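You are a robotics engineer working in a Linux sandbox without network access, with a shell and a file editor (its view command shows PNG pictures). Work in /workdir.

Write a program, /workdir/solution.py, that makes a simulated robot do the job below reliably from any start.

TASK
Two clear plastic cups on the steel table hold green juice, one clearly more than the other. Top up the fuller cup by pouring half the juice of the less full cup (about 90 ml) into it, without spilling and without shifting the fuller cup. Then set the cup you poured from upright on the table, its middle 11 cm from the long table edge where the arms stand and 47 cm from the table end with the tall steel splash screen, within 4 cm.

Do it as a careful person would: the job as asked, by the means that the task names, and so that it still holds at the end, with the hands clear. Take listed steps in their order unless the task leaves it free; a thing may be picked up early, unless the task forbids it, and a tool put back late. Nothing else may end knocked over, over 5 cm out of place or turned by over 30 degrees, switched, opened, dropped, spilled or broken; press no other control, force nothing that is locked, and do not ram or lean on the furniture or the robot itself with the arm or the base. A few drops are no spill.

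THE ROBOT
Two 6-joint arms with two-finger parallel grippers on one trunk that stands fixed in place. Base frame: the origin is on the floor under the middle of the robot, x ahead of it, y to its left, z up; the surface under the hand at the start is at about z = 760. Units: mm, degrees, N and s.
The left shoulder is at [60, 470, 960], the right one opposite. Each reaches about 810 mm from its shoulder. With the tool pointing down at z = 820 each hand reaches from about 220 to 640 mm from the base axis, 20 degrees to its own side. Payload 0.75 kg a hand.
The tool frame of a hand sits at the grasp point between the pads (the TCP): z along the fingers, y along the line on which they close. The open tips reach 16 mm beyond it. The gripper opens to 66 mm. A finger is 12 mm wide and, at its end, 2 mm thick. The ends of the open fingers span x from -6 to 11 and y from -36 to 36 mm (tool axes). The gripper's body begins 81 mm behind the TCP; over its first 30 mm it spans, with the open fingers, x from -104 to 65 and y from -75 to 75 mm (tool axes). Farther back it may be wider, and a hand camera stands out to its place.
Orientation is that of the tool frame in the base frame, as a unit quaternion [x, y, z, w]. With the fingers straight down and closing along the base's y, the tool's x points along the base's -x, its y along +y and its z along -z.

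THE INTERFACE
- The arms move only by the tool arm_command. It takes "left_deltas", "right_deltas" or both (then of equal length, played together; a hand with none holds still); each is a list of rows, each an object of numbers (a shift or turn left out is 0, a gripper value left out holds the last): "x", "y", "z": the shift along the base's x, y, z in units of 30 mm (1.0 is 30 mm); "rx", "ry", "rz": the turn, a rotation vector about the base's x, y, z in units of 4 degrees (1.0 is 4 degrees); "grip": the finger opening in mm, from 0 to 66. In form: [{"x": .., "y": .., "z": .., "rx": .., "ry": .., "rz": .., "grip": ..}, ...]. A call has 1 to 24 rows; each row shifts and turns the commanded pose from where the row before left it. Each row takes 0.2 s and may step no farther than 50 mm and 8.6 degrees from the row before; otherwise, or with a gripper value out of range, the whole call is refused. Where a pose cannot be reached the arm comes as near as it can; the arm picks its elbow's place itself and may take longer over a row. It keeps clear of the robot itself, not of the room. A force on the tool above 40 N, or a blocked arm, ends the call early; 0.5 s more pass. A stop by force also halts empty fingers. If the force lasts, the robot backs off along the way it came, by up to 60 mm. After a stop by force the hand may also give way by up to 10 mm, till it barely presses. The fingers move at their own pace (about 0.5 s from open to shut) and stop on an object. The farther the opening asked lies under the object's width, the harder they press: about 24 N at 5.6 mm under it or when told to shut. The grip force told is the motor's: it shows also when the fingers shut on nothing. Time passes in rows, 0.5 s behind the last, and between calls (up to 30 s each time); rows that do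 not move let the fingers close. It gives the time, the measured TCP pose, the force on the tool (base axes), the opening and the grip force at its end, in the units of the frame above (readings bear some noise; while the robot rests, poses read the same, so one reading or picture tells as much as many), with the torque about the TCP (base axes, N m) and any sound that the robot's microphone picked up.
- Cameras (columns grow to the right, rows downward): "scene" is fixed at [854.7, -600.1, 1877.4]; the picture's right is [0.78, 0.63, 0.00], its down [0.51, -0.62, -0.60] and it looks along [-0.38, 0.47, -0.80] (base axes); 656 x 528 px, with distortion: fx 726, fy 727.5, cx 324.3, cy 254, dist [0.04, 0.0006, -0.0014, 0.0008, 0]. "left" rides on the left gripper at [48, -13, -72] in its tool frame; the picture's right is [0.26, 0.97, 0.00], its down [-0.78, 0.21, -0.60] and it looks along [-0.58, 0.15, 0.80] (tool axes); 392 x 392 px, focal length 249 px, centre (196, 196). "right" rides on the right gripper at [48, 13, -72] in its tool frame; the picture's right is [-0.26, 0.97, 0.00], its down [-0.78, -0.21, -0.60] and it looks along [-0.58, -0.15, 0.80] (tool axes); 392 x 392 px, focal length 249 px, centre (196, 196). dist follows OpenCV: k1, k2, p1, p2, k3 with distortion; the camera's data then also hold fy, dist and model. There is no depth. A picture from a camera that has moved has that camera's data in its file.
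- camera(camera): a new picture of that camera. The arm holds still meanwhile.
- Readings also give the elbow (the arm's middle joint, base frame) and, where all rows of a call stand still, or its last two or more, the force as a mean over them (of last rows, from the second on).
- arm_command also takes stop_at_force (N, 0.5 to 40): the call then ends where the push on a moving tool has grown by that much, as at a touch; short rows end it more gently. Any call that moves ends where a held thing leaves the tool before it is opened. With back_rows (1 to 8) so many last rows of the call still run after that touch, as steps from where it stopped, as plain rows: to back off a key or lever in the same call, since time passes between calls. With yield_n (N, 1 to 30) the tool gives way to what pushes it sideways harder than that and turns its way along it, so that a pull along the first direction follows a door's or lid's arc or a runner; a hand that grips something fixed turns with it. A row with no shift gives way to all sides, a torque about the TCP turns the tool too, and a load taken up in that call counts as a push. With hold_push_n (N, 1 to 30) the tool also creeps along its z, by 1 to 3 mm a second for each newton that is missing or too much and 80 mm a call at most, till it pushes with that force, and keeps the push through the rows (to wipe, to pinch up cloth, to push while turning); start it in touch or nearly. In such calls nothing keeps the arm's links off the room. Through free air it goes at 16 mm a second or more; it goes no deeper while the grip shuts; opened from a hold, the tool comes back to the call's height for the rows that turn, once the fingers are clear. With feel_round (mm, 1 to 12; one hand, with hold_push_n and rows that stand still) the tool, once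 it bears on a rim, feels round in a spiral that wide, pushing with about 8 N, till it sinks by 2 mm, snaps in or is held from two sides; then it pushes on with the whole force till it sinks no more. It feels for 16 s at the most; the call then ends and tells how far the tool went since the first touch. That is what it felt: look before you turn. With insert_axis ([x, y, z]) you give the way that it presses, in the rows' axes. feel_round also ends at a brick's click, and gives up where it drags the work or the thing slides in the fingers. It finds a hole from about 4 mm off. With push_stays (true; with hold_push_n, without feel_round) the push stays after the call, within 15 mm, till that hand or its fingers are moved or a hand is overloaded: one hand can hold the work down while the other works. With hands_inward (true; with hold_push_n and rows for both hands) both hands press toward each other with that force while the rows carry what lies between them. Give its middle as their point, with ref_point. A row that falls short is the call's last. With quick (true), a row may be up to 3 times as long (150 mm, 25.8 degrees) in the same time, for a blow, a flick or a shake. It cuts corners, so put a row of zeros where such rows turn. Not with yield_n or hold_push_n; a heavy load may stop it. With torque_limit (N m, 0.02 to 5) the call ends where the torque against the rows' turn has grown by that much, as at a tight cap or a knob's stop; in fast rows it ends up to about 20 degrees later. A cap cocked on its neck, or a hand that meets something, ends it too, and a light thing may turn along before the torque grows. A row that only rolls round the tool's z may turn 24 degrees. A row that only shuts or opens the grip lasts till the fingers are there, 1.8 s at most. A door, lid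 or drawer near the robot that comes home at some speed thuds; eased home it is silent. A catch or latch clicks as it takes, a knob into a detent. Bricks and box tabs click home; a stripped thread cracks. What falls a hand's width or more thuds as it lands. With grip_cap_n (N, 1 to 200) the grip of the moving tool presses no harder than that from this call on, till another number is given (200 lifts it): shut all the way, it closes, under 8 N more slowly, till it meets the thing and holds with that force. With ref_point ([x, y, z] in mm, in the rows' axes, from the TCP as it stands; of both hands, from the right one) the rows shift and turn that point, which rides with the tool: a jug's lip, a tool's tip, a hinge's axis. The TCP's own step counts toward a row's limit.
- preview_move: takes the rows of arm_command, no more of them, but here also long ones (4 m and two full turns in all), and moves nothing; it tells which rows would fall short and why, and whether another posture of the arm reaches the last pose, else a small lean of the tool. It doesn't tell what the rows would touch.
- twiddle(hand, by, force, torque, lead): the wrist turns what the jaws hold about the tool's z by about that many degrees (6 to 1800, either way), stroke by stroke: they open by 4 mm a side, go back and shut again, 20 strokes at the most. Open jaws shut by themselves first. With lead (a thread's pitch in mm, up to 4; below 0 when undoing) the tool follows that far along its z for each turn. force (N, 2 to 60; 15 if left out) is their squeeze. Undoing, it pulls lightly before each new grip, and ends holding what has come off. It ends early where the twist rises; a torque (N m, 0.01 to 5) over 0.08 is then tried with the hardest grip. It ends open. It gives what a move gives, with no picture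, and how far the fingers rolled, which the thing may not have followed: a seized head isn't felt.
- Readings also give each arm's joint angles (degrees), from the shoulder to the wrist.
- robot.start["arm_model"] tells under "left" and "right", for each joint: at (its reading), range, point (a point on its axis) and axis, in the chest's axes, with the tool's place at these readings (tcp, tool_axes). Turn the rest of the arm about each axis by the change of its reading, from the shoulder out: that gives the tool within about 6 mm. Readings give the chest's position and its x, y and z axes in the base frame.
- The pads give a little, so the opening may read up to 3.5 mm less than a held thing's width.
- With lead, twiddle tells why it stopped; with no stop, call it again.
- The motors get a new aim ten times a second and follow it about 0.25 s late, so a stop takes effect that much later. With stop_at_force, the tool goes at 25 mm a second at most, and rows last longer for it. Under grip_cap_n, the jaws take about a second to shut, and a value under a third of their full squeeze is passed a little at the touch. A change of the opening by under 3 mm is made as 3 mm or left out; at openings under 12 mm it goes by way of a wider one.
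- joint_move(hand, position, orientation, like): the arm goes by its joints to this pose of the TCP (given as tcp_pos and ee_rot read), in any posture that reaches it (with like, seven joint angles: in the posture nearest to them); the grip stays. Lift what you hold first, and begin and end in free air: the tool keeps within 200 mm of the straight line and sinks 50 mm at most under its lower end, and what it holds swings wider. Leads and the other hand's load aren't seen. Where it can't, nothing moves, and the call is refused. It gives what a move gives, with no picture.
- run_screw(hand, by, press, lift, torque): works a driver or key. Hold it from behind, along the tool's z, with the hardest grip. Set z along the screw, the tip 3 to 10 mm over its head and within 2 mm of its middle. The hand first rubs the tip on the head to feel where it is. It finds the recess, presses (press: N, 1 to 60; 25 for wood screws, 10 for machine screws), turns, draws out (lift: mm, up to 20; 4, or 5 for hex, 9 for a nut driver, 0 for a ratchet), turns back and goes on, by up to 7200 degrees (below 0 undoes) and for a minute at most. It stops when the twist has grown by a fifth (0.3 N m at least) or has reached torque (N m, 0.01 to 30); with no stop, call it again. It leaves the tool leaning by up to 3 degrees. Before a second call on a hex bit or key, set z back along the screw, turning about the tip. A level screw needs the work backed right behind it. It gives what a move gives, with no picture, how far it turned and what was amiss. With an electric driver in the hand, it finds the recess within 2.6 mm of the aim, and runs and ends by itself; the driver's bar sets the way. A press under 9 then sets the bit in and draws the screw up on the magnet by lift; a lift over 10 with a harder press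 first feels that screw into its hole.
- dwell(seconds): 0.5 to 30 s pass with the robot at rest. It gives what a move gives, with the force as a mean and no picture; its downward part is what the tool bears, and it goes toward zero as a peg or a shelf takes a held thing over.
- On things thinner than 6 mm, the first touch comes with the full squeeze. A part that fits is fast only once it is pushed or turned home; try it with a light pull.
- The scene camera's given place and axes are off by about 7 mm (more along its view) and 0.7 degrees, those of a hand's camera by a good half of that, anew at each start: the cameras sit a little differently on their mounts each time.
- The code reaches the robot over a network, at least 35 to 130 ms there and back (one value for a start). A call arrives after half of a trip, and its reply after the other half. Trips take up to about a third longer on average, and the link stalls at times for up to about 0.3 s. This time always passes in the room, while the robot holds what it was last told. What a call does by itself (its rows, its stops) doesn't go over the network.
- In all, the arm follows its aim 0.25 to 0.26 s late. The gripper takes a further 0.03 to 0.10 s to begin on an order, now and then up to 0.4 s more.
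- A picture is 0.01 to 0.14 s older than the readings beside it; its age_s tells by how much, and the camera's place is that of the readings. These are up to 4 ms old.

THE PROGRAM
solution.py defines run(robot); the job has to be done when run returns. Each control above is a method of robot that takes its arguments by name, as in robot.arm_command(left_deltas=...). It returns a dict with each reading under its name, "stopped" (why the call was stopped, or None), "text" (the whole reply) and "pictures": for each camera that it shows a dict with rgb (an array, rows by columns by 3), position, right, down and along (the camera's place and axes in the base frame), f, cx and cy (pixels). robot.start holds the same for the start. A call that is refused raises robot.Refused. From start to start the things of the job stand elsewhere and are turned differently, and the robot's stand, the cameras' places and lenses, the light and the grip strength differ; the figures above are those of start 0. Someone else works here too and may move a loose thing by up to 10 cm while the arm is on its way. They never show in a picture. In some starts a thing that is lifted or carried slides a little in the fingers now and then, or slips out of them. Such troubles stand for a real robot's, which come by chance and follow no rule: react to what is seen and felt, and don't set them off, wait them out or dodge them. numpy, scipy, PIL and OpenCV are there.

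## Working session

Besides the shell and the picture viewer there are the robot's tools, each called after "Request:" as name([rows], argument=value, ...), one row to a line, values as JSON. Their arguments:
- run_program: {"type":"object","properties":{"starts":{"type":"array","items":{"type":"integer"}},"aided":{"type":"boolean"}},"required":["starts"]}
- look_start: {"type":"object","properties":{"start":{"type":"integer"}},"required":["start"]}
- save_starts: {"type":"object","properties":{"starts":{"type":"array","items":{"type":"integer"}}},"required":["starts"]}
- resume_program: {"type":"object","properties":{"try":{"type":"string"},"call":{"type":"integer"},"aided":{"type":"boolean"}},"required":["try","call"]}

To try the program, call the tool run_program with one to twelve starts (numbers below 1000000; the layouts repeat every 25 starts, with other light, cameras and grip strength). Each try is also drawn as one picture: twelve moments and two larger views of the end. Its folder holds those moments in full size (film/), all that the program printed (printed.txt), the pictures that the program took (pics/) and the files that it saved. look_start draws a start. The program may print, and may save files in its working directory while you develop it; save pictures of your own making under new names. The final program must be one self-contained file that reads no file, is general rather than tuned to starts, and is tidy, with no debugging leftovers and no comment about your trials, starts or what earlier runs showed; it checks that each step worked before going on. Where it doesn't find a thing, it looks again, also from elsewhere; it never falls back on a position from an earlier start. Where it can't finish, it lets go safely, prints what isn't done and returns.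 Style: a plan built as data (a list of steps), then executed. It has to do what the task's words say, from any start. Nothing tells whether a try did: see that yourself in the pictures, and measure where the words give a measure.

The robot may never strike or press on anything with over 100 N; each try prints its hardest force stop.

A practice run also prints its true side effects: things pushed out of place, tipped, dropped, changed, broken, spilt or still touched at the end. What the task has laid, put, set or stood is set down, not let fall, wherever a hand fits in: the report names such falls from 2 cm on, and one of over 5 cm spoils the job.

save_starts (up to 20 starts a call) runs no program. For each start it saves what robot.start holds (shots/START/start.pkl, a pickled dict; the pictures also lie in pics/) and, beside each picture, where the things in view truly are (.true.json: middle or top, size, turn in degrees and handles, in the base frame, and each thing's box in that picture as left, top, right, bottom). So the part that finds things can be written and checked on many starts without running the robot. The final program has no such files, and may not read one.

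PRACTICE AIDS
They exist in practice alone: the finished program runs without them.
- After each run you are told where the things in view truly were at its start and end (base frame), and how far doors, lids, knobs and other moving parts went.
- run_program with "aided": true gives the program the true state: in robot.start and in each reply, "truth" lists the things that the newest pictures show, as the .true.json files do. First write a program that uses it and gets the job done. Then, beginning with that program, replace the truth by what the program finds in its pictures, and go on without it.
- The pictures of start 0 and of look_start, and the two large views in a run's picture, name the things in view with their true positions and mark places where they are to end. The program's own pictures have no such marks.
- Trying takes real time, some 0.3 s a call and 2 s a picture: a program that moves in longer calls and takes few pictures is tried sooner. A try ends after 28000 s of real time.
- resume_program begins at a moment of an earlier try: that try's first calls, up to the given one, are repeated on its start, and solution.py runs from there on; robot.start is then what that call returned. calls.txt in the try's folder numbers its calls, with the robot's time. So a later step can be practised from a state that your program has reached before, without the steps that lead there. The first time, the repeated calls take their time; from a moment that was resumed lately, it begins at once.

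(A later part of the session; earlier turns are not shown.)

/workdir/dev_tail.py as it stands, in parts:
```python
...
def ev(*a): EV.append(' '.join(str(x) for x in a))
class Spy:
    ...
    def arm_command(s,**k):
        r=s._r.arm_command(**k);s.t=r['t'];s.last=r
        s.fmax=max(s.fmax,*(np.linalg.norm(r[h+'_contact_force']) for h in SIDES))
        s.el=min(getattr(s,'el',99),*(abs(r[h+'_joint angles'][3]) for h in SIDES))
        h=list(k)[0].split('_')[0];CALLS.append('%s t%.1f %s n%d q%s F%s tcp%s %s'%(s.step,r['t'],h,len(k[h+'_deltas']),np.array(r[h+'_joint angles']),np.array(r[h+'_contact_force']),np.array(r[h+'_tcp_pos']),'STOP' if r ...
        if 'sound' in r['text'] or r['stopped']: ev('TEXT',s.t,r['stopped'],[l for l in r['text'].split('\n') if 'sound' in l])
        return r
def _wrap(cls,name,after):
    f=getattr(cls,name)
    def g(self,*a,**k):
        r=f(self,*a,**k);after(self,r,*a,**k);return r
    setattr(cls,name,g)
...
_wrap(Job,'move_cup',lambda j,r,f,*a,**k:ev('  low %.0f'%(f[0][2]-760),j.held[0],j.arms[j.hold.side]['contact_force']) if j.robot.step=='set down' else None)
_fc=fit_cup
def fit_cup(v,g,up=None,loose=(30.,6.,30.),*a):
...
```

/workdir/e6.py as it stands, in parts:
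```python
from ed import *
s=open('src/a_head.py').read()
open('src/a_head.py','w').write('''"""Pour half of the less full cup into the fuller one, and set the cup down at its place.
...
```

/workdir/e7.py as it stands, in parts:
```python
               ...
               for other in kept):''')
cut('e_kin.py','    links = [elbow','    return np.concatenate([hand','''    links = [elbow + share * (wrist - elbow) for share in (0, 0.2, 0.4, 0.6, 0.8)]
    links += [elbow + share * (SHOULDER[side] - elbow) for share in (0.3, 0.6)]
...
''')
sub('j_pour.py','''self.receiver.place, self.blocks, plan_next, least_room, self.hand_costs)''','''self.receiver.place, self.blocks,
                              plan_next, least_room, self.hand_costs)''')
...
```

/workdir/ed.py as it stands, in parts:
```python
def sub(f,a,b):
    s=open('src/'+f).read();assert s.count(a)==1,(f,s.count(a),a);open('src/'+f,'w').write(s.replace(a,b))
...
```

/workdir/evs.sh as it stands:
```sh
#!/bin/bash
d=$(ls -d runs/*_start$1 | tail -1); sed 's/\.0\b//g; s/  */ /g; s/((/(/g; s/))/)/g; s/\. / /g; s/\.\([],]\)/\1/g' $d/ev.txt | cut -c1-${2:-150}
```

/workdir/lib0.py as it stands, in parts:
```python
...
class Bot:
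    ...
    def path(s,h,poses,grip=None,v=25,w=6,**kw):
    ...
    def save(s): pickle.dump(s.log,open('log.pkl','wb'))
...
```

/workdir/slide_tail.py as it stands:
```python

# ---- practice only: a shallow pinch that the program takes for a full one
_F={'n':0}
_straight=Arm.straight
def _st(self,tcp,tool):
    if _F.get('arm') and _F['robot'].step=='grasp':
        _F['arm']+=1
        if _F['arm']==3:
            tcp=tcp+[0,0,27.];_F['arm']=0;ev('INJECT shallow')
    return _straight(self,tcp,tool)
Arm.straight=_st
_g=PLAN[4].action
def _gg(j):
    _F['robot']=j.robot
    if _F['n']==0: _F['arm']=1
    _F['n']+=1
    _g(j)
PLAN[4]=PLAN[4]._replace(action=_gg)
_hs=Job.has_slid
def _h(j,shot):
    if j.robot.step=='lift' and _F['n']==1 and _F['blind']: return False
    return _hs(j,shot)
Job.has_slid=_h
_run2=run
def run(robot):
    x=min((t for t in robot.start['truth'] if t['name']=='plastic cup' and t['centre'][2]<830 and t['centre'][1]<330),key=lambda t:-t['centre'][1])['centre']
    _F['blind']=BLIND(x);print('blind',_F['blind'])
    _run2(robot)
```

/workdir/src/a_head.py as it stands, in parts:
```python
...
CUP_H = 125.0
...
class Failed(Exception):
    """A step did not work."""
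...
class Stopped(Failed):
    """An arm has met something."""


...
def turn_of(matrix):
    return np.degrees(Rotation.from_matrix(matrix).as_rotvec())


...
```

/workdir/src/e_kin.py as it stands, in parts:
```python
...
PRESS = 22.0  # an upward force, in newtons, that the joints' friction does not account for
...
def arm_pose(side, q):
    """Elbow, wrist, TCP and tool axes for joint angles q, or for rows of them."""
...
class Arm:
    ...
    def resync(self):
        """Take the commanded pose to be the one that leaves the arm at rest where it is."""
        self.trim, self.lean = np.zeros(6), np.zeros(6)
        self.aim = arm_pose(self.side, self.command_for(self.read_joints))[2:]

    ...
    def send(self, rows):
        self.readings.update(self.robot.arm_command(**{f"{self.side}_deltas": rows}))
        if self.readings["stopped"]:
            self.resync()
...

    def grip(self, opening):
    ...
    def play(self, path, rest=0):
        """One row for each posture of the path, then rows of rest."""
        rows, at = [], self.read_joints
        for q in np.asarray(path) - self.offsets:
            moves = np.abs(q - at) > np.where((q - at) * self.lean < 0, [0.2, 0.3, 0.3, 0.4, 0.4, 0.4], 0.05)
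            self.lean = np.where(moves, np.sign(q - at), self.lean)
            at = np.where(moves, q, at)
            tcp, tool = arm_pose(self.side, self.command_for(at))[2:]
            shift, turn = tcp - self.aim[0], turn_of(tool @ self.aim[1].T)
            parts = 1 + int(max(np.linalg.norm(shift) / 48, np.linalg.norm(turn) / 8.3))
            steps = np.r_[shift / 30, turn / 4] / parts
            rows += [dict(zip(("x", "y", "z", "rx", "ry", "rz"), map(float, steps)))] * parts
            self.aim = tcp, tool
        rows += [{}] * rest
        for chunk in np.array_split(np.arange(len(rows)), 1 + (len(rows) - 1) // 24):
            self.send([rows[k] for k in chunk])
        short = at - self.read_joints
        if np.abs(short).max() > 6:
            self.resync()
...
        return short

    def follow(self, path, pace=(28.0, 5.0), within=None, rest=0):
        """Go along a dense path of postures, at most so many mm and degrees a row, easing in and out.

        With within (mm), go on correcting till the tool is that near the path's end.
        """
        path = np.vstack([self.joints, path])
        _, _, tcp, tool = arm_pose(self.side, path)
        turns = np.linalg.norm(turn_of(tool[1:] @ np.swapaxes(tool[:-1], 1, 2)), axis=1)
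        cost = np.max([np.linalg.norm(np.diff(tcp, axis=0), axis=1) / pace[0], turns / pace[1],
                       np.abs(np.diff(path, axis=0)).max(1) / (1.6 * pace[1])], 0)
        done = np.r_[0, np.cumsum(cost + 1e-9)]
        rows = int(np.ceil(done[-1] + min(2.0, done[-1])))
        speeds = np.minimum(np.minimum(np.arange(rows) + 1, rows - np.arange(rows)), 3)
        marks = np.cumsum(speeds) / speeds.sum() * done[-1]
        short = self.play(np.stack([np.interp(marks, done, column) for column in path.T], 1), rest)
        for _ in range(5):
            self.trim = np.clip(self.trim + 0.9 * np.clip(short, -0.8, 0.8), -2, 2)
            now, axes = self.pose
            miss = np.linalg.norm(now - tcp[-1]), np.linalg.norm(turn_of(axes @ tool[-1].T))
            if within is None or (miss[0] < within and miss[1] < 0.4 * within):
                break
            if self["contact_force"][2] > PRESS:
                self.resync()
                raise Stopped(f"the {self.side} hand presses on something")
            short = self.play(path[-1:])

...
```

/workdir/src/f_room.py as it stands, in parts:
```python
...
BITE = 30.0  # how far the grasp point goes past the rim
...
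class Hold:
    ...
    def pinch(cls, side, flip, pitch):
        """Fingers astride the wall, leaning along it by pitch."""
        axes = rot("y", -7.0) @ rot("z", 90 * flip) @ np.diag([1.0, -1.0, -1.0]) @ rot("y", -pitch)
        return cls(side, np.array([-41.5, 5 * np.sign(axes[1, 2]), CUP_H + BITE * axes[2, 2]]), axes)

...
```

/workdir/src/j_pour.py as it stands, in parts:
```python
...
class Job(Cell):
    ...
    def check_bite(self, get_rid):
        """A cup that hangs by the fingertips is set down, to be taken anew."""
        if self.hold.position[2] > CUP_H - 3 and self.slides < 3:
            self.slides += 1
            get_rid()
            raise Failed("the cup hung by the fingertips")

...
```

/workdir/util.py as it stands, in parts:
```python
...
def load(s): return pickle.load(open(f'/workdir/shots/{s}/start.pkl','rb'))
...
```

```bash
cd /workdir; for s in 818 819 809; do echo == $s; ./evs.sh $s 170 | sed -n '/STEP lift/,/STEP grasp/p' | grep -v "scan\|low" | head -22; done; grep -n "reach" runs/024_start809/cl.txt | tail -12; grep -n "reach\|grasp" runs/024_start810/cl.txt | tail -32 | head -20
```

```text
== 818
STEP lift t72
 shot 9 left t79 [([357, 49, 824], 4), ([493, -133, 823], 0)]
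 held [360.6 50 848.5] tilt 5.8 ([ 10.6, -3.9, -23.9]), 'a23 d8.8 L52.2 q0.72') gap 6.6 poured 0
 ok cpu0.6 
STEP carry t79
 shot 10 left t82 [([358, 49, 824], 4), ([493, -133, 823], 0)]
 ok cpu1.8 Way(merit=(34.50666474700196), room=(37.618575811231665), heading=(-30), height=30, bow=0, lip=20)
STEP pour t88
 shot 11 left t88 [([377, -66, 842], 8), ([493, -133, 823], 0)]
 held [385.9 -72.8 852.4] tilt 0.4 ([ -2.4, -3 , -15.8]), 'a14 d4.5 L53.2 q0.66') gap 6 poured 0
 shot 12 left t96 [([342, 16, 857], 7), ([493, -133, 823], 0)]
 held [344.6 14.7 854.2] tilt 0.1 ([ -1.7, -18 , -0.6]), 'a7 d9.5 L52.3 q0.75') gap 6 poured 0
 shot 13 left t100 [([344, 20, 844], 2), ([493, -133, 823], 0)]
 held [345.8 13.9 843.7] tilt 0.4 ([1.4, 1.6, 0.7]), 'a2 d1.8 L53.2 q0.60') gap 6 poured 0
FAILED the cup hung by the fingertips
STEP reach t115
 shot 14 right t122 [([343, 24, 823], 0), ([493, -133, 823], 0)]
 shot 15 right t128 [([343, 24, 823], 0), ([493, -133, 823], 0)]
 ok cpu3.8 ('right', (-45), 'pitch 33')
STEP grasp t128
STEP lift t137
 shot 17 left t146 [([345, 24, 857], 5), ([493, -133, 823], 0)]
== 819
STEP lift t64
 shot 9 left t71 [([483, 105, 835], 3), ([469, -99, 823], 0)]
 held [478 104 856.4] tilt 6.3 ([ 13.8, 11.7, -15.6]), 'a20 d8.3 L50.2 q0.70') gap 6.5 poured 0
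 ok cpu0.6 
STEP carry t71
 shot 10 left t74 [([483, 106, 837], 3), ([469, -99, 823], 0)]
 ok cpu2 Way(merit=(10.02114355863251), room=(36.32473004612595), heading=(-30), height=160, bow=0, lip=20)
STEP pour t84
 shot 11 left t84 [([359, -50, 975], 4), ([469, -99, 823], 0)]
 held [359.4 -41.2 982.3] tilt 0.1 ([ 2.4, -6.9, -11.2]), 'a13 d9.8 L53.4 q0.62') gap 6.5 poured 0
 shot 12 left t96 [([335, 27, 858], 5), ([469, -99, 823], 0)]
 held [331.9 24.6 853.6] tilt 0.2 ([-0.7, -1.2, 6.4]), 'a6 d4.8 L52.4 q0.63') gap 6.5 poured 0
 shot 13 left t99 [([329, 26, 841], 1), ([469, -99, 823], 0)]
 held [331.4 23.6 843 ] tilt 0.2 ([-0.6, -0 , 0.5]), 'a1 d0.7 L52.7 q0.72') gap 6.5 poured 0
FAILED the cup hung by the fingertips
STEP reach t114
 shot 14 right t120 [([331, 27, 823], 0), ([469, -99, 823], 0)]
 shot 15 right t126 [([331, 27, 823], 0), ([469, -99, 823], 0)]
 ok cpu4.3 ('right', (-45), 'pitch 33')
STEP grasp t126
STEP lift t136
 shot 17 left t144 [([324, 30, 855], 2), ([469, -99, 823], 0)]
== 809
STEP lift t64
 shot 9 left t70 [([334, 107, 824], 2), ([404, -51, 823], 0)]
 held [329 103.6 851.7] tilt 5.7 ([ 6.3, 9.3, -28.3]), 'a30 d6.4 L52.3 q0.88') gap 6.1 poured 0
 shot 10 left t70 [([334, 107, 824], 3), ([404, -51, 823], 0)]
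 held [329.3 109.7 823.4] tilt 3.1 ([ 0.3, -0.4, 0.2]), 'a0 d0.3 L52.3 q0.88') gap 6.1 poured 0
 shot 11 left t73 [([325, 111, 838], 5), ([404, -51, 823], 0)]
 held [326.5 110.9 842.2] tilt 0.2 ([-0.5, -1.2, -5 ]), 'a4 d5.8 L52.4 q0.87') gap 6.1 poured 0
FAILED the cup hung by the fingertips
STEP reach t87
FAILED the right arm fell short of its aim
STEP reach t95
 shot 12 right t96 [([331, 111, 823], 0), ([404, -51, 823], 0)]
 shot 13 right t106 [([331, 111, 823], 0), ([404, -51, 823], 0)]
 ok cpu7.4 ('right', (-30), 'pitch 42')
STEP grasp t106
STEP lift t118
 shot 15 left t125 [([335, 115, 854], 9), ([404, -51, 823], 0)]
 held [335.7 112.6 855.4] tilt 6.5 ([-5.3, 0.9, -3 ]), 'a6 d2.3 L52.3 q0.80') gap 7.2 poured 0
 ok cpu0.7 
STEP carry t125
 shot 16 left t128 [([335, 115, 856], 9), ([404, -51, 823], 0)]
 ok cpu1.7 Way(merit=(24.799267718944883), room=(26.403736422463027), heading=(-45), height=30, bow=0, lip=0)
9:reach t54.2 right n15 q[ 76.2  23.7   0.   90.4 -34.   29.8  38. ] F[ -2.6 -15.5   1.3] tcp[250.8  73.9 942.1] 
32:reach t92.2 left n22 q[ 54.8 -18.2   0.  102.   -1.1  90.6  53.2] F[-5.4  9.3 -9.9] tcp[ 225.   242.7 1097.6] 
33:reach t95.4 right n13 q[ 57.9   8.7   0.  106.5  18.9  34.8 -45.1] F[ 7.7 14.9 -2.8] tcp[283.2 -45.1 952.9] 
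34:reach t96.5 right n2 q[ 58.9   8.6   0.  104.8  12.   37.5 -38.5] F[-4.9 -8.3 -4.9] tcp[284.4 -48.1 956.1] 
35:reach t105.1 right n12 q[ 76.6  24.7   0.   87.8 -32.8  30.8  36.6] F[ -2.6 -13.    1.3] tcp[249.   84.  948.2] 
36:reach t105.8 right n1 q[ 76.5  24.8   0.   88.6 -33.5  30.   37.2] F[-0.8  2.8  4.9] tcp[249.8  81.9 942.7] 
20:grasp t71.7 right n2 q[ 64.5  40.5   0.   71.1 -32.1  35.3  44.8] F[ 7.7 15.7  0.8] tcp[388.   76.5 888.5] 
57:reach t129.8 left n19 q[ 55.6 -18.5   0.  101.9  -1.3  87.1  54.9] F[ -7.9   8.2 -11.4] tcp[ 228.7  231.1 1100.8] 
58:reach t132.4 right n10 q[100.9  32.    0.   76.  -31.1  84.8  97.9] F[-4.9 21.8 -1.7] tcp[ 74.3   0.6 923.1] 
59:reach t138.9 right n9 q[ 75.4  21.8   0.   92.6 -29.7  49.4  49.1] F[ 3.2 19.5 -1.9] tcp[259.9  -1.4 919.3] 
60:reach t139.7 right n1 q[ 74.5  20.8   0.   92.6 -28.8  48.5  48.2] F[-0.5  3.9 -6.8] tcp[264.8  -0.8 927.3] 
61:reach t140.4 right n1 q[ 74.5  20.3   0.   92.6 -28.6  48.5  48.3] F[ 0.   4.9 -6.6] tcp[264.7  -0.7 931.3] 
62:reach t141.3 right n1 q[ 74.2  20.2   0.   92.6 -27.9  48.3  48.5] F[ 1.7 10.4 -3.7] tcp[265.6  -0.7 932.3] 
63:reach t142.0 right n1 q[ 74.   20.1   0.   92.6 -26.5  48.2  47.9] F[ 1.8  7.8 -4.8] tcp[263.4  -0.6 931. ] 
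64:reach t142.8 right n1 q[ 74.4  20.1   0.   92.6 -26.4  48.6  48. ] F[ 3.5 10.3 -4.4] tcp[260.5  -0.6 931. ] 
65:grasp t145.2 right n2 q[ 74.5  20.    0.   92.6 -26.5  48.6  48.2] F[ 3.5  9.3 -4.1] tcp[259.5  -0.2 931.4] 
66:grasp t146.9 right n6 q[ 72.5  26.8   0.   89.1 -28.   45.1  49. ] F[ -7.2 -15.2   5.6] tcp[283.1  16.  896.5] 
67:grasp t147.7 right n1 q[ 72.2  26.7   0.   89.  -27.7  44.4  49.3] F[ 2.  13.8 -2.6] tcp[284.6  18.  897.6] 
68:grasp t148.4 right n1 q[ 72.2  26.7   0.   89.  -27.4  44.4  48.6] F[ 1.1  9.3 -2.5] tcp[284.6  18.1 898. ] 
69:grasp t149.2 right n1 q[ 72.1  26.6   0.   89.  -27.4  44.3  48.5] F[ 2.1 10.  -2.8] tcp[284.9  18.3 898.3] 
70:grasp t149.9 right n1 q[ 72.2  26.6   0.   89.  -27.4  44.2  48.5] F[ 3.9  8.2 -3.1] tcp[284.4  18.6 898.6] 
71:grasp t150.7 right n1 q[ 72.4  26.6   0.   89.  -27.4  44.2  48.5] F[ 2.6  5.9 -4.9] tcp[282.3  19.6 898.9] 
72:grasp t151.9 right n2 q[ 72.5  26.5   0.   89.  -27.4  44.3  48.6] F[ 1.1  2.2 -4.6] tcp[281.8  19.9 899.2] 
73:grasp t153.7 right n6 q[ 74.7  22.    0.   92.7 -26.7  48.1  48.8] F[ 6.1 17.4 -3.9] tcp[258.1   0.3 914.1] 
74:grasp t154.8 right n2 q[ 74.7  21.9   0.   92.9 -26.5  48.1  48.4] F[ 3.8 15.1 -3.5] tcp[257.1  -0.8 913.1] 
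75:reach t157.4 right n10 q[100.1  30.8   0.   77.5 -28.6  84.2  97. ] F[  4.3 -18.5  -1.9] tcp[ 74.4  -6.6 921.2] 
```

```bash
cd /workdir; ./evs.sh 810 170 | sed -n '/STEP lift/,/STEP carry t2/p' | grep -v " low" | head -48; sed -n '21,34p;74,80p' runs/024_start810/cl.txt; python - <<'E'
import pickle
s=pickle.load(open('shots/0/start.pkl','rb'))
m=s['arm_model']['right'];print([j['range'] for j in m['joints']] if 'joints' in m else m)
E
cat runs/024_*/cl.txt | grep -v "set down" | sed 's/.*F\[//; s/\].*//' | awk '{print $3}' | sort -n | tail -12 | tr '\n' ' '
```

```text
STEP lift t72
 shot 9 left t76 [([411, 60, 825], 5), ([477, -117, 823], 0)]
 ok cpu0.1 
STEP carry t76
 shot 10 left t80 [([410, 63, 826], 7), ([477, -117, 823], 0)]
 scan left [([ 470.8, -109.6, 848.1]), 'L74.2 q0.85')]
FAILED the right hand presses on something
 shot 11 left t106 [([333, 28, 833], 12), ([477, -117, 823], 0)]
 held [325.4 15.3 843.7] tilt 1.2 ([ 1.7, 1.1, -10.8]), 'a10 d13.3 L51 q0.63') gap 5.5 poured 0
 shot 12 left t114 [([329, 11, 827], 7), ([477, -117, 823], 0)]
 held [323.2 10.4 830 ] tilt 2 ([ 3.8, -0.3, -2.5]), 'a2 d6.9 L51.7 q0.73') gap 5.5 poured 0
STEP reach t125
 shot 13 right t132 [([333, 15, 823], 0), ([477, -117, 823], 0)]
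 scan right [([328.8, 15.4, 848.5]), 'L51.6 q0.85')]
 shot 14 right t143 [([333, 15, 823], 0), ([477, -117, 823], 0)]
 scan right [([326.7, 17.2, 849.7]), 'L52.7 q0.78')]
 ok cpu5.5 ('right', (-45), 'pitch 33')
STEP grasp t143
 shot 15 right t151 [([343, 24, 823], 0), ([477, -117, 823], 0)]
 near [ 8.8 3.7 -3.1] [ 8.3 7.1 90 16 78 ]
 near [ 9.7 8.9 -0.3] [62.5 42.9 76.9 84 70.7]
FAILED the cup's rim is not under the fingers
STEP reach t155
FAILED the right arm fell short of its aim
STEP reach t157
 shot 16 right t159 [([343, 24, 823], 0), ([477, -117, 823], 0)]
 scan right [([338.5, 24.9, 850 ]), 'L51.7 q0.86')]
 shot 17 right t166 [([343, 24, 823], 0), ([477, -117, 823], 0)]
 scan right [([336.9, 26.3, 850.4]), 'L52.6 q0.66')]
 ok cpu5.5 ('right', (-60), 'pitch 33')
STEP grasp t166
 shot 18 right t174 [([343, 24, 823], 0), ([477, -117, 823], 0)]
 near [ 0.2 0.5 -0.6] [ 73.6 20 0 100 79.1]
 near [ 0.2 0.5 -0.6] [ 72.2 24 0 100 81.4]
 ok cpu0.2 7.4
STEP lift t178
 shot 19 left t186 [([343, 28, 854], 3), ([477, -117, 823], 0)]
 held [343.4 29.4 855.4] tilt 5.9 ([-2.4, 5.4, -1.7]), 'a4 d3.8 L52.3 q0.60') gap 6.5 poured 0
 ok cpu1.8 
STEP carry t186
 shot 20 left t198 [([344, 29, 858], 3), ([477, -117, 823], 0)]
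 scan left [([ 469.1, -114.6, 851 ]), 'L74.3 q0.91')]
 ok cpu1.7 Way(merit=(18.140603563522518), room=(20.147072566141517), heading=(-60), height=30, bow=0, lip=0)
STEP pour t202
 shot 21 left t203 [([409, -9, 851], 4), ([477, -117, 823], 0)]
 held [409.2 -5.1 852.9] tilt 0.6 ([-6.4, 3.7, -0.9]), 'a3 d3.9 L51.8 q0.63') gap 6.5 poured 0
 shot 22 left t207 [([418, -17, 891], 26), ([477, -117, 823], 0)]
 held [415.7 -14 889.7] tilt 24.8 ([-3.5, -0.6, 1 ]), 'a1 d1.4 L51.1 q0.69') gap 6.5 poured 0
lift t72.5 right n1 q[ 64.5  40.2   0.   70.9 -31.4  36.2  44.1] F[ 5.   9.9 -6.5] tcp[387.7  75.3 890.8] 
lift t76.1 left n15 q[ 57.2 -25.3   0.  130.1  -9.5  43.3   1.3] F[  7.6 -12.6   4. ] tcp[ 253.6  211.9 1012.1] 
carry t80.4 left n16 q[  14.     3.5    0.    98.    40.1   68.9 -102.9] F[-16.3   2.5  -6.5] tcp[ 432.4  253.6 1042.1] 
carry t84.5 right n11 q[ 65.9  38.8   0.   68.9 -35.3  59.6  72.1] F[ -4.9 -13.2   2.6] tcp[385.2  12.4 899.9] 
carry t85.3 right n1 q[ 66.3  38.8   0.   69.3 -36.1  60.1  73.3] F[ 7.8 21.1 15.6] tcp[382.8  11.6 899.4] 
carry t86.0 right n1 q[ 66.4  38.8   0.   69.4 -36.2  60.2  73.2] F[ 4.  20.2 19.5] tcp[382.5  11.1 899.3] 
carry t86.8 right n1 q[ 66.3  38.8   0.   69.4 -36.1  60.3  73. ] F[ 3.6 22.9 22.8] tcp[382.8  10.6 899.2] 
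carry t88.1 right n4 q[ 65.1  39.6   0.   66.9 -33.2  63.9  69.5] F[-0.9  5.2  5.9] tcp[387.4   2.7 899.6] 
carry t88.9 right n1 q[ 65.5  39.5   0.   67.2 -33.5  63.8  69.3] F[ 7.3 14.8  1.7] tcp[384.8   3.4 898.6] 
carry t89.6 right n1 q[ 65.8  39.5   0.   67.7 -33.9  63.1  69.6] F[ 9.8 23.  -0.6] tcp[383.    5.5 897.4] 
carry t90.4 right n1 q[ 66.1  39.4   0.   67.7 -34.   63.1  70.2] F[ 2.2  4.9 -8.6] tcp[380.5   7.4 897.9] 
carry t91.2 right n1 q[ 66.1  39.3   0.   67.7 -34.3  63.1  69.8] F[ 3.3  6.8 -8.2] tcp[381.3   7.3 899.5] 
carry t92.0 right n1 q[ 66.1  39.3   0.   67.6 -34.3  63.1  69.8] F[ 0.4  1.3 -8.9] tcp[381.3   7.5 900. ] 
carry t94.1 right n8 q[ 73.2  37.    0.   72.6 -34.5  57.7  65.1] F[ 4.9 17.  -6.8] tcp[314.9  43.2 896.6] 
grasp t154.8 right n2 q[ 74.7  21.9   0.   92.9 -26.5  48.1  48.4] F[ 3.8 15.1 -3.5] tcp[257.1  -0.8 913.1] 
reach t157.4 right n10 q[100.1  30.8   0.   77.5 -28.6  84.2  97. ] F[  4.3 -18.5  -1.9] tcp[ 74.4  -6.6 921.2] 
reach t158.7 right n3 q[101.5  33.5   0.   71.9 -35.3  88.1  98.3] F[  5.4 -19.9  -2.7] tcp[ 79.7  11.  938.8] 
reach t165.6 right n10 q[ 75.9  30.1   0.   75.1 -29.5  61.4  61.6] F[ 4.9 21.2 -0.5] tcp[276.5  36.2 938.8] 
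reach t166.4 right n1 q[ 75.8  29.7   0.   74.9 -29.4  61.9  61.1] F[-1.  -2.2 -9. ] tcp[276.8  35.4 943.2] 
grasp t168.6 right n2 q[ 75.8  29.7   0.   74.4 -28.9  62.5  60.6] F[-0.4 -1.6 -8.1] tcp[276.7  35.3 945.5] 
grasp t170.4 right n6 q[ 73.1  35.2   0.   72.5 -29.   57.8  60.9] F[ -7.  -18.2   0.5] tcp[302.1  46.1 906.7] 
{'at': [50.06, 6.8, 0.0, 75.51, -0.02, 98.4, 49.93], 'range': [[-175.0, 175.0], [-104.0, 70.0], [0.0, 0.0], [2.0, 178.0], [-175.0, 175.0], [-105.0, 126.0], [-175.0, 175.0]], 'point': [[60.0, -470.0, -48.1], [60.0, -470.0, 0.0], [60.0, -470.0, 0.0], [120.8, -397.4, 290.8], [248.0, -245.4, 317.6], [311.6, -169.5, 330.9], [310.8, -170.5, 226.2]], 'axis': [[0.0, 0.0, 1.0], [-0.7667, 0.642, 0.0], [0.0, 0.0, 0.0], [-0.7667, 0.642, 0.0], [0.6362, 0.7598, 0.1337], [-0.7667, 0.642, -0.0004], [-0.0076, -0.0098, -0.9999]], 'slides': [False, False, False, False, False, False, False], 'tcp': [310.2, -171.4, 131.2], 'tool_axes': [[-1.0, -0.0014, 0.0069], [-0.0014, 1.0, -0.0098], [-0.0068, -0.0098, -0.9999]]}
9.5 9.6 10.6 12. 12.4 13.4 13.8 14.1 14.9 15.6 19.5 22.8 
```

```bash
cd /workdir; python - <<'E'
import pickle,numpy as np
from PIL import Image
L=pickle.load(open('runs/024_start810/log.pkl','rb'))
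m=Image.new('RGB',(500*3,500))
for i,k in enumerate((14,15,18)): m.paste(Image.fromarray(L[k]['pic']['rgb']).resize((500,500)),(500*i,0))
m.save('pics/m.png')
E
```

```text
(no output)
```

View /workdir/pics/m.png

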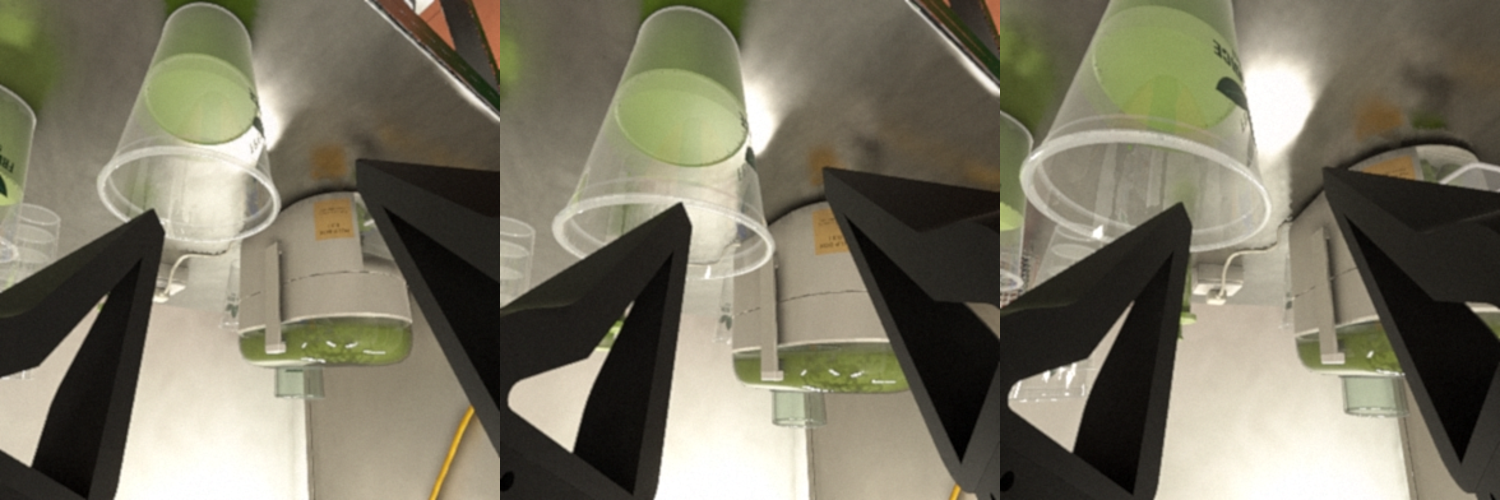

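```bash
cd /workdir; cat > solution.py <<'E'
def run(robot):
    print(robot.start['left_tcp_pos'])
    r=robot.arm_command(left_deltas=[{'z':1.0}]*20);print(r['left_tcp_pos'],r['stopped'],r['text'][:400])
    r=robot.arm_command(left_deltas=[{'z':-1.0}]*8);print(r['left_tcp_pos'],r['stopped'],r['text'][:300])
E
```

```text
(no output)
```

Request:
run_program(starts=[0], aided=true)

```text
start 0: the program ran to its end; ended at 4 s after 2 calls; force stops 1, the hardest at 40 N; side effects: none; picture: runs/025_start0/film.png
truly, at the start (base frame, mm): plastic cup middle [399.0, 13.0, 823.0], turned 128.0 degrees; plastic cup middle [522.0, -172.0, 823.0], turned -53.0 degrees; steel table top [610.0, -50.0, 760.0], turned -90.0 degrees; right juicer latch middle [539.0, 133.0, 890.0], turned to 0.0 degrees (shut 0.0, open 28.0); juicer lid middle [562.0, 217.0, 947.0], turned -90.0 degrees; pulp lump middle [458.0, 200.0, 795.0], turned 160.0 degrees; pulp lump middle [455.0, 221.0, 792.0], turned 99.0 degrees; pulp box middle [457.0, 217.0, 805.0], turned -90.0 degrees; left juicer latch middle [539.0, 301.0, 890.0], turned to 0.0 degrees (shut 0.0, open 28.0); wiping cloth middle [432.0, -348.0, 777.0], its own corners [[451.0, -413.0, 761.0], [510.0, -340.0, 763.0], [424.0, -252.0, 761.0], [384.0, -370.0, 761.0]], 23% lying open; juicer strainer middle [590.0, 211.0, 889.0], turned -90.0 degrees; juicer middle [584.0, 217.0, 835.0], turned -90.0 degrees; yellow power lead middle [495.0, 480.0, 1003.0]
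truly, at the end (base frame, mm): plastic cup middle [399.0, 13.0, 823.0], turned 128.0 degrees; plastic cup middle [522.0, -172.0, 823.0], turned -53.0 degrees; steel table top [610.0, -50.0, 760.0], turned -90.0 degrees; pulp lump middle [458.0, 200.0, 795.0], turned 160.0 degrees; pulp lump middle [455.0, 221.0, 792.0], turned 99.0 degrees; pulp box middle [457.0, 217.0, 805.0], turned -90.0 degrees; right juicer latch middle [539.0, 133.0, 890.0], turned to 0.0 degrees (shut 0.0, open 28.0); juicer lid middle [562.0, 217.0, 947.0], turned -90.0 degrees; left juicer latch middle [539.0, 301.0, 890.0], turned to 0.0 degrees (shut 0.0, open 28.0); juicer strainer middle [590.0, 211.0, 889.0], turned -90.0 degrees; juicer middle [584.0, 217.0, 835.0], turned -90.0 degrees; tool drawer middle [488.0, 50.0, 647.0], slid to 0.0 (shut 0.0, open 340.0); wiping cloth middle [432.0, -348.0, 777.0], its own corners [[451.0, -413.0, 761.0], [510.0, -340.0, 763.0], [424.0, -252.0, 761.0], [384.0, -370.0, 761.0]], 23% lying open; plastic cup middle [591.0, 354.0, 823.0], turned 110.0 degrees; yellow power lead middle [495.0, 480.0, 1003.0]
truly, parts that move: right juicer latch turns from 0 (shut) to 28 (open) degrees: 0 at the start, 0 to 0 on the way, 0 at the end; left juicer latch turns from 0 (shut) to 28 (open) degrees: 0 at the start, 0 to 0 on the way, 0 at the end; tool drawer slides from 0 (shut) to 340 (open) mm: 0 at the start, 0 to 0 on the way, 0 at the end
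[271.3, 102.5, 1090.8]
[275.0, 96.9, 1182.9] stopped in row 5 (left hand): the force on the tool passed its limit at 40 N (the readings are from after the stop); the commanded pose is now the measured one t: 1.8
left_tcp_pos: [275.0, 96.9, 1182.9]
left_ee_rot: [0.002, 1.0, -0.015, 0.01]
left_contact_force: [-3.7, 5.2, -7.1]
left_ft_torque: [-0.79, -0.38, -0.02]
left_finger_gap: 66.0
left_grasp_force: 0.1
left_joint angles: [60.1, 24.8, 0.0, 29.5, -0.1, 123.7, 59.8]
left_elbow: [150.1, 314.0, 1206.9]
left hand out of reach, approached as far as the arm can: row 4 (row 4: joint 5 at its end (1 is at 
[272.1, 102.5, 952.8] None t: 3.9
left_tcp_pos: [272.1, 102.5, 952.8]
left_ee_rot: [0.001, 1.0, -0.018, 0.012]
left_contact_force: [1.8, -0.8, 5.9]
left_ft_torque: [0.23, 0.06, 0.01]
left_finger_gap: 66.0
left_grasp_force: 0.1
left_joint angles: [60.1, 13.5, 0.0, 93.0, -0.1, 70.9, 60.0]
left_elbow: [124.1, 358.9, 1238.1]
righ
```

```bash
cd /workdir; cat src/*.py > solution.py
```

```text
(no output)
```

```bash
cd /workdir; cat > solution.py <<'E'
def run(robot):
    print(robot.start['left_joint angles'])
    r=robot.arm_command(left_deltas=[{'z':-1.0}]*1+[{'rx':.866,'ry':.5}]*14);print(r['left_joint angles'],r['stopped'],[l for l in r['text'].split('\n') if 'reach' in l or 'command' in l])
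    r=robot.arm_command(left_deltas=[{'rx':-.866,'ry':-.5}]*14+[{'z':1.0}]);print(r['left_joint angles'],r['left_tcp_pos'],r['stopped'])
E
```

```text
(no output)
```

Request:
run_program(starts=[0], aided=true)

```text
start 0: the program ran to its end; ended at 6 s after 2 calls; force stops 0; side effects: none; picture: runs/026_start0/film.png
truly, at the start (base frame, mm): plastic cup middle [399.0, 13.0, 823.0], turned 128.0 degrees; plastic cup middle [522.0, -172.0, 823.0], turned -53.0 degrees; steel table top [610.0, -50.0, 760.0], turned -90.0 degrees; right juicer latch middle [539.0, 133.0, 890.0], turned to 0.0 degrees (shut 0.0, open 28.0); juicer lid middle [562.0, 217.0, 947.0], turned -90.0 degrees; pulp lump middle [458.0, 200.0, 795.0], turned 160.0 degrees; pulp lump middle [455.0, 221.0, 792.0], turned 99.0 degrees; pulp box middle [457.0, 217.0, 805.0], turned -90.0 degrees; left juicer latch middle [539.0, 301.0, 890.0], turned to 0.0 degrees (shut 0.0, open 28.0); wiping cloth middle [432.0, -348.0, 777.0], its own corners [[451.0, -413.0, 761.0], [510.0, -340.0, 763.0], [424.0, -252.0, 761.0], [384.0, -370.0, 761.0]], 23% lying open; juicer strainer middle [590.0, 211.0, 889.0], turned -90.0 degrees; juicer middle [584.0, 217.0, 835.0], turned -90.0 degrees; yellow power lead middle [495.0, 480.0, 1003.0]
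truly, at the end (base frame, mm): plastic cup middle [399.0, 13.0, 823.0], turned 128.0 degrees; plastic cup middle [522.0, -172.0, 823.0], turned -53.0 degrees; steel table top [610.0, -50.0, 760.0], turned -90.0 degrees; right juicer latch middle [539.0, 133.0, 890.0], turned to 0.0 degrees (shut 0.0, open 28.0); juicer lid middle [562.0, 217.0, 947.0], turned -90.0 degrees; pulp lump middle [458.0, 200.0, 795.0], turned 160.0 degrees; pulp lump middle [455.0, 221.0, 792.0], turned 99.0 degrees; pulp box middle [457.0, 217.0, 805.0], turned -90.0 degrees; left juicer latch middle [539.0, 301.0, 890.0], turned to 0.0 degrees (shut 0.0, open 28.0); juicer strainer middle [590.0, 211.0, 889.0], turned -90.0 degrees; wiping cloth middle [432.0, -348.0, 777.0], its own corners [[451.0, -413.0, 761.0], [510.0, -340.0, 763.0], [424.0, -252.0, 761.0], [384.0, -370.0, 761.0]], 23% lying open; juicer middle [584.0, 217.0, 835.0], turned -90.0 degrees; yellow power lead middle [495.0, 480.0, 1003.0]
truly, parts that move: right juicer latch turns from 0 (shut) to 28 (open) degrees: 0 at the start, 0 to 0 on the way, 0 at the end; left juicer latch turns from 0 (shut) to 28 (open) degrees: 0 at the start, 0 to 0 on the way, 0 at the end
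[60.1, 14.2, 0.0, 65.4, 0.1, 101.2, 60.0]
[59.9, 31.5, 0.0, 47.1, 0.1, 124.4, 60.0] None ['left hand out of reach, approached as far as the arm can: row 8 (row 8: joint 5 at its end (1 is at the shoulder); short by 2.0 mm and 4.0 degrees)']
[60.3, -7.1, 0.0, 100.1, -0.2, 56.7, 60.3] [269.9, 103.6, 1077.5] None
```

```bash
cd /workdir; cat src/*.py > solution.py
```

```text
(no output)
```

```bash
cd /workdir; python - <<'E'
from ed import *
f='e_kin.py'
sub(f,'''        if self.readings["stopped"]:
            self.resync()
            raise Stopped(f"the {self.side} arm was stopped: {self.readings['stopped']}")
''','''        if self.readings["stopped"] or "out of reach" in self.readings["text"]:
            self.resync()
            raise Stopped(f"the {self.side} arm was stopped: {self.readings['stopped'] or 'out of reach'}")
''')
sub(f,'''        short = at - self.read_joints
        if np.abs(short).max() > 6:
            self.resync()
            raise Stopped(f"the {self.side} arm fell short of its aim")
        return short
''','''        if self.miss(at + self.offsets) > 35:
            self.resync()
            raise Stopped(f"the {self.side} arm fell short of its aim")
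        return at - self.read_joints

    def miss(self, q):
        """How far the tool is from its pose in a posture, with degrees weighed like millimetres."""
        tcp, tool = arm_pose(self.side, [self.joints, q])[2:]
        return max(np.linalg.norm(tcp[1] - tcp[0]), 2.5 * np.linalg.norm(turn_of(tool[1] @ tool[0].T)))
''')
sub(f,'''            now, axes = self.pose
            miss = np.linalg.norm(now - tcp[-1]), np.linalg.norm(turn_of(axes @ tool[-1].T))
            if within is None or (miss[0] < within and miss[1] < 0.4 * within):
                break
            if self["contact_force"][2] > PRESS:
                self.resync()
''','''            if within is None or self.miss(path[-1]) < within:
                break
            if self["contact_force"][2] > PRESS:
                self.trim = np.zeros(6)
''')
sub('j_pour.py','if self.hold.position[2] > CUP_H - 3 and self.slides < 3:','if self.hold.position[2] > self.pinch.position[2] + BITE / 2 and self.slides < 3:')
sub('j_pour.py','''        """A cup that hangs by the fingertips is set down, to be taken anew."""''','''        """A cup that has slid toward the fingertips is set down, to be taken anew."""''')
sub('j_pour.py','raise Failed("the cup hung by the fingertips")','raise Failed("the cup had slid toward the fingertips")')
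sub('a_head.py','"""An arm has met something."""','"""An arm has met something, or could not get where it was sent."""')
s=open('dev_tail.py').read()
s=s.replace("if 'sound' in r['text'] or r['stopped']: ev('TEXT',s.t,r['stopped'],[l for l in r['text'].split('\\n') if 'sound' in l])","if 'sound' in r['text'] or 'hand ' in r['text'] or r['stopped']: ev('TEXT',s.t,r['stopped'],[l for l in r['text'].split('\\n') if 'sound' in l or 'hand ' in l])")
s=s.replace("_fc=fit_cup","_wrap(Arm,'play',lambda a,r,path,*b:CALLS.append('   short %s miss %.0f trim %s'%(r,a.miss(np.asarray(path)[-1]),a.trim)))\n_wrap(Job,'take_in',lambda j,r,*a:ev('  bite lost %.0f'%(j.hold.position[2]-j.pinch.position[2])))\n_fc=fit_cup")
open('dev_tail.py','w').write(s)
E
sed -n '/def send/,/def straight/p' src/e_kin.py; (cat src/*.py dev_tail.py; echo "BLIND=lambda x:round(x[0]) in (354,408,382)"; cat slide_tail.py) > solution.py; python -c "import solution"
```

```text
    def send(self, rows):
        self.readings.update(self.robot.arm_command(**{f"{self.side}_deltas": rows}))
        if self.readings["stopped"] or "out of reach" in self.readings["text"]:
            self.resync()
            raise Stopped(f"the {self.side} arm was stopped: {self.readings['stopped'] or 'out of reach'}")

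    def grip(self, opening):
        self.send([{"grip": float(opening)}, {}])

    def play(self, path, rest=0):
        """One row for each posture of the path, then rows of rest."""
        rows, at = [], self.read_joints
        for q in np.asarray(path) - self.offsets:
            moves = np.abs(q - at) > np.where((q - at) * self.lean < 0, [0.2, 0.3, 0.3, 0.4, 0.4, 0.4], 0.05)
            self.lean = np.where(moves, np.sign(q - at), self.lean)
            at = np.where(moves, q, at)
            tcp, tool = arm_pose(self.side, self.command_for(at))[2:]
            shift, turn = tcp - self.aim[0], turn_of(tool @ self.aim[1].T)
            parts = 1 + int(max(np.linalg.norm(shift) / 48, np.linalg.norm(turn) / 8.3))
            steps = np.r_[shift / 30, turn / 4] / parts
            rows += [dict(zip(("x", "y", "z", "rx", "ry", "rz"), map(float, steps)))] * parts
            self.aim = tcp, tool
        rows += [{}] * rest
        for chunk in np.array_split(np.arange(len(rows)), 1 + (len(rows) - 1) // 24):
            self.send([rows[k] for k in chunk])
        if self.miss(at + self.offsets) > 35:
            self.resync()
            raise Stopped(f"the {self.side} arm fell short of its aim")
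        return at - self.read_joints

    def miss(self, q):
        """How far the tool is from its pose in a posture, with degrees weighed like millimetres."""
        tcp, tool = arm_pose(self.side, [self.joints, q])[2:]
        return max(np.linalg.norm(tcp[1] - tcp[0]), 2.5 * np.linalg.norm(turn_of(tool[1] @ tool[0].T)))

    def follow(self, path, pace=(28.0, 5.0), within=None, rest=0):
        """Go along a dense path of postures, at most so many mm and degrees a row, easing in and out.

        With within (mm), go on correcting till the tool is that near the path's end.
        """
        path = np.vstack([self.joints, path])
        _, _, tcp, tool = arm_pose(self.side, path)
        turns = np.linalg.norm(turn_of(tool[1:] @ np.swapaxes(tool[:-1], 1, 2)), axis=1)
        cost = np.max([np.linalg.norm(np.diff(tcp, axis=0), axis=1) / pace[0], turns / pace[1],
                       np.abs(np.diff(path, axis=0)).max(1) / (1.6 * pace[1])], 0)
        done = np.r_[0, np.cumsum(cost + 1e-9)]
        rows = int(np.ceil(done[-1] + min(2.0, done[-1])))
        speeds = np.minimum(np.minimum(np.arange(rows) + 1, rows - np.arange(rows)), 3)
        marks = np.cumsum(speeds) / speeds.sum() * done[-1]
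        short = self.play(np.stack([np.interp(marks, done, column) for column in path.T], 1), rest)
        for _ in range(5):
            self.trim = np.clip(self.trim + 0.9 * np.clip(short, -0.8, 0.8), -2, 2)
            if within is None or self.miss(path[-1]) < within:
                break
            if self["contact_force"][2] > PRESS:
                self.trim = np.zeros(6)
                raise Stopped(f"the {self.side} hand presses on something")
            short = self.play(path[-1:])

    def straight(self, tcp, tool):
```

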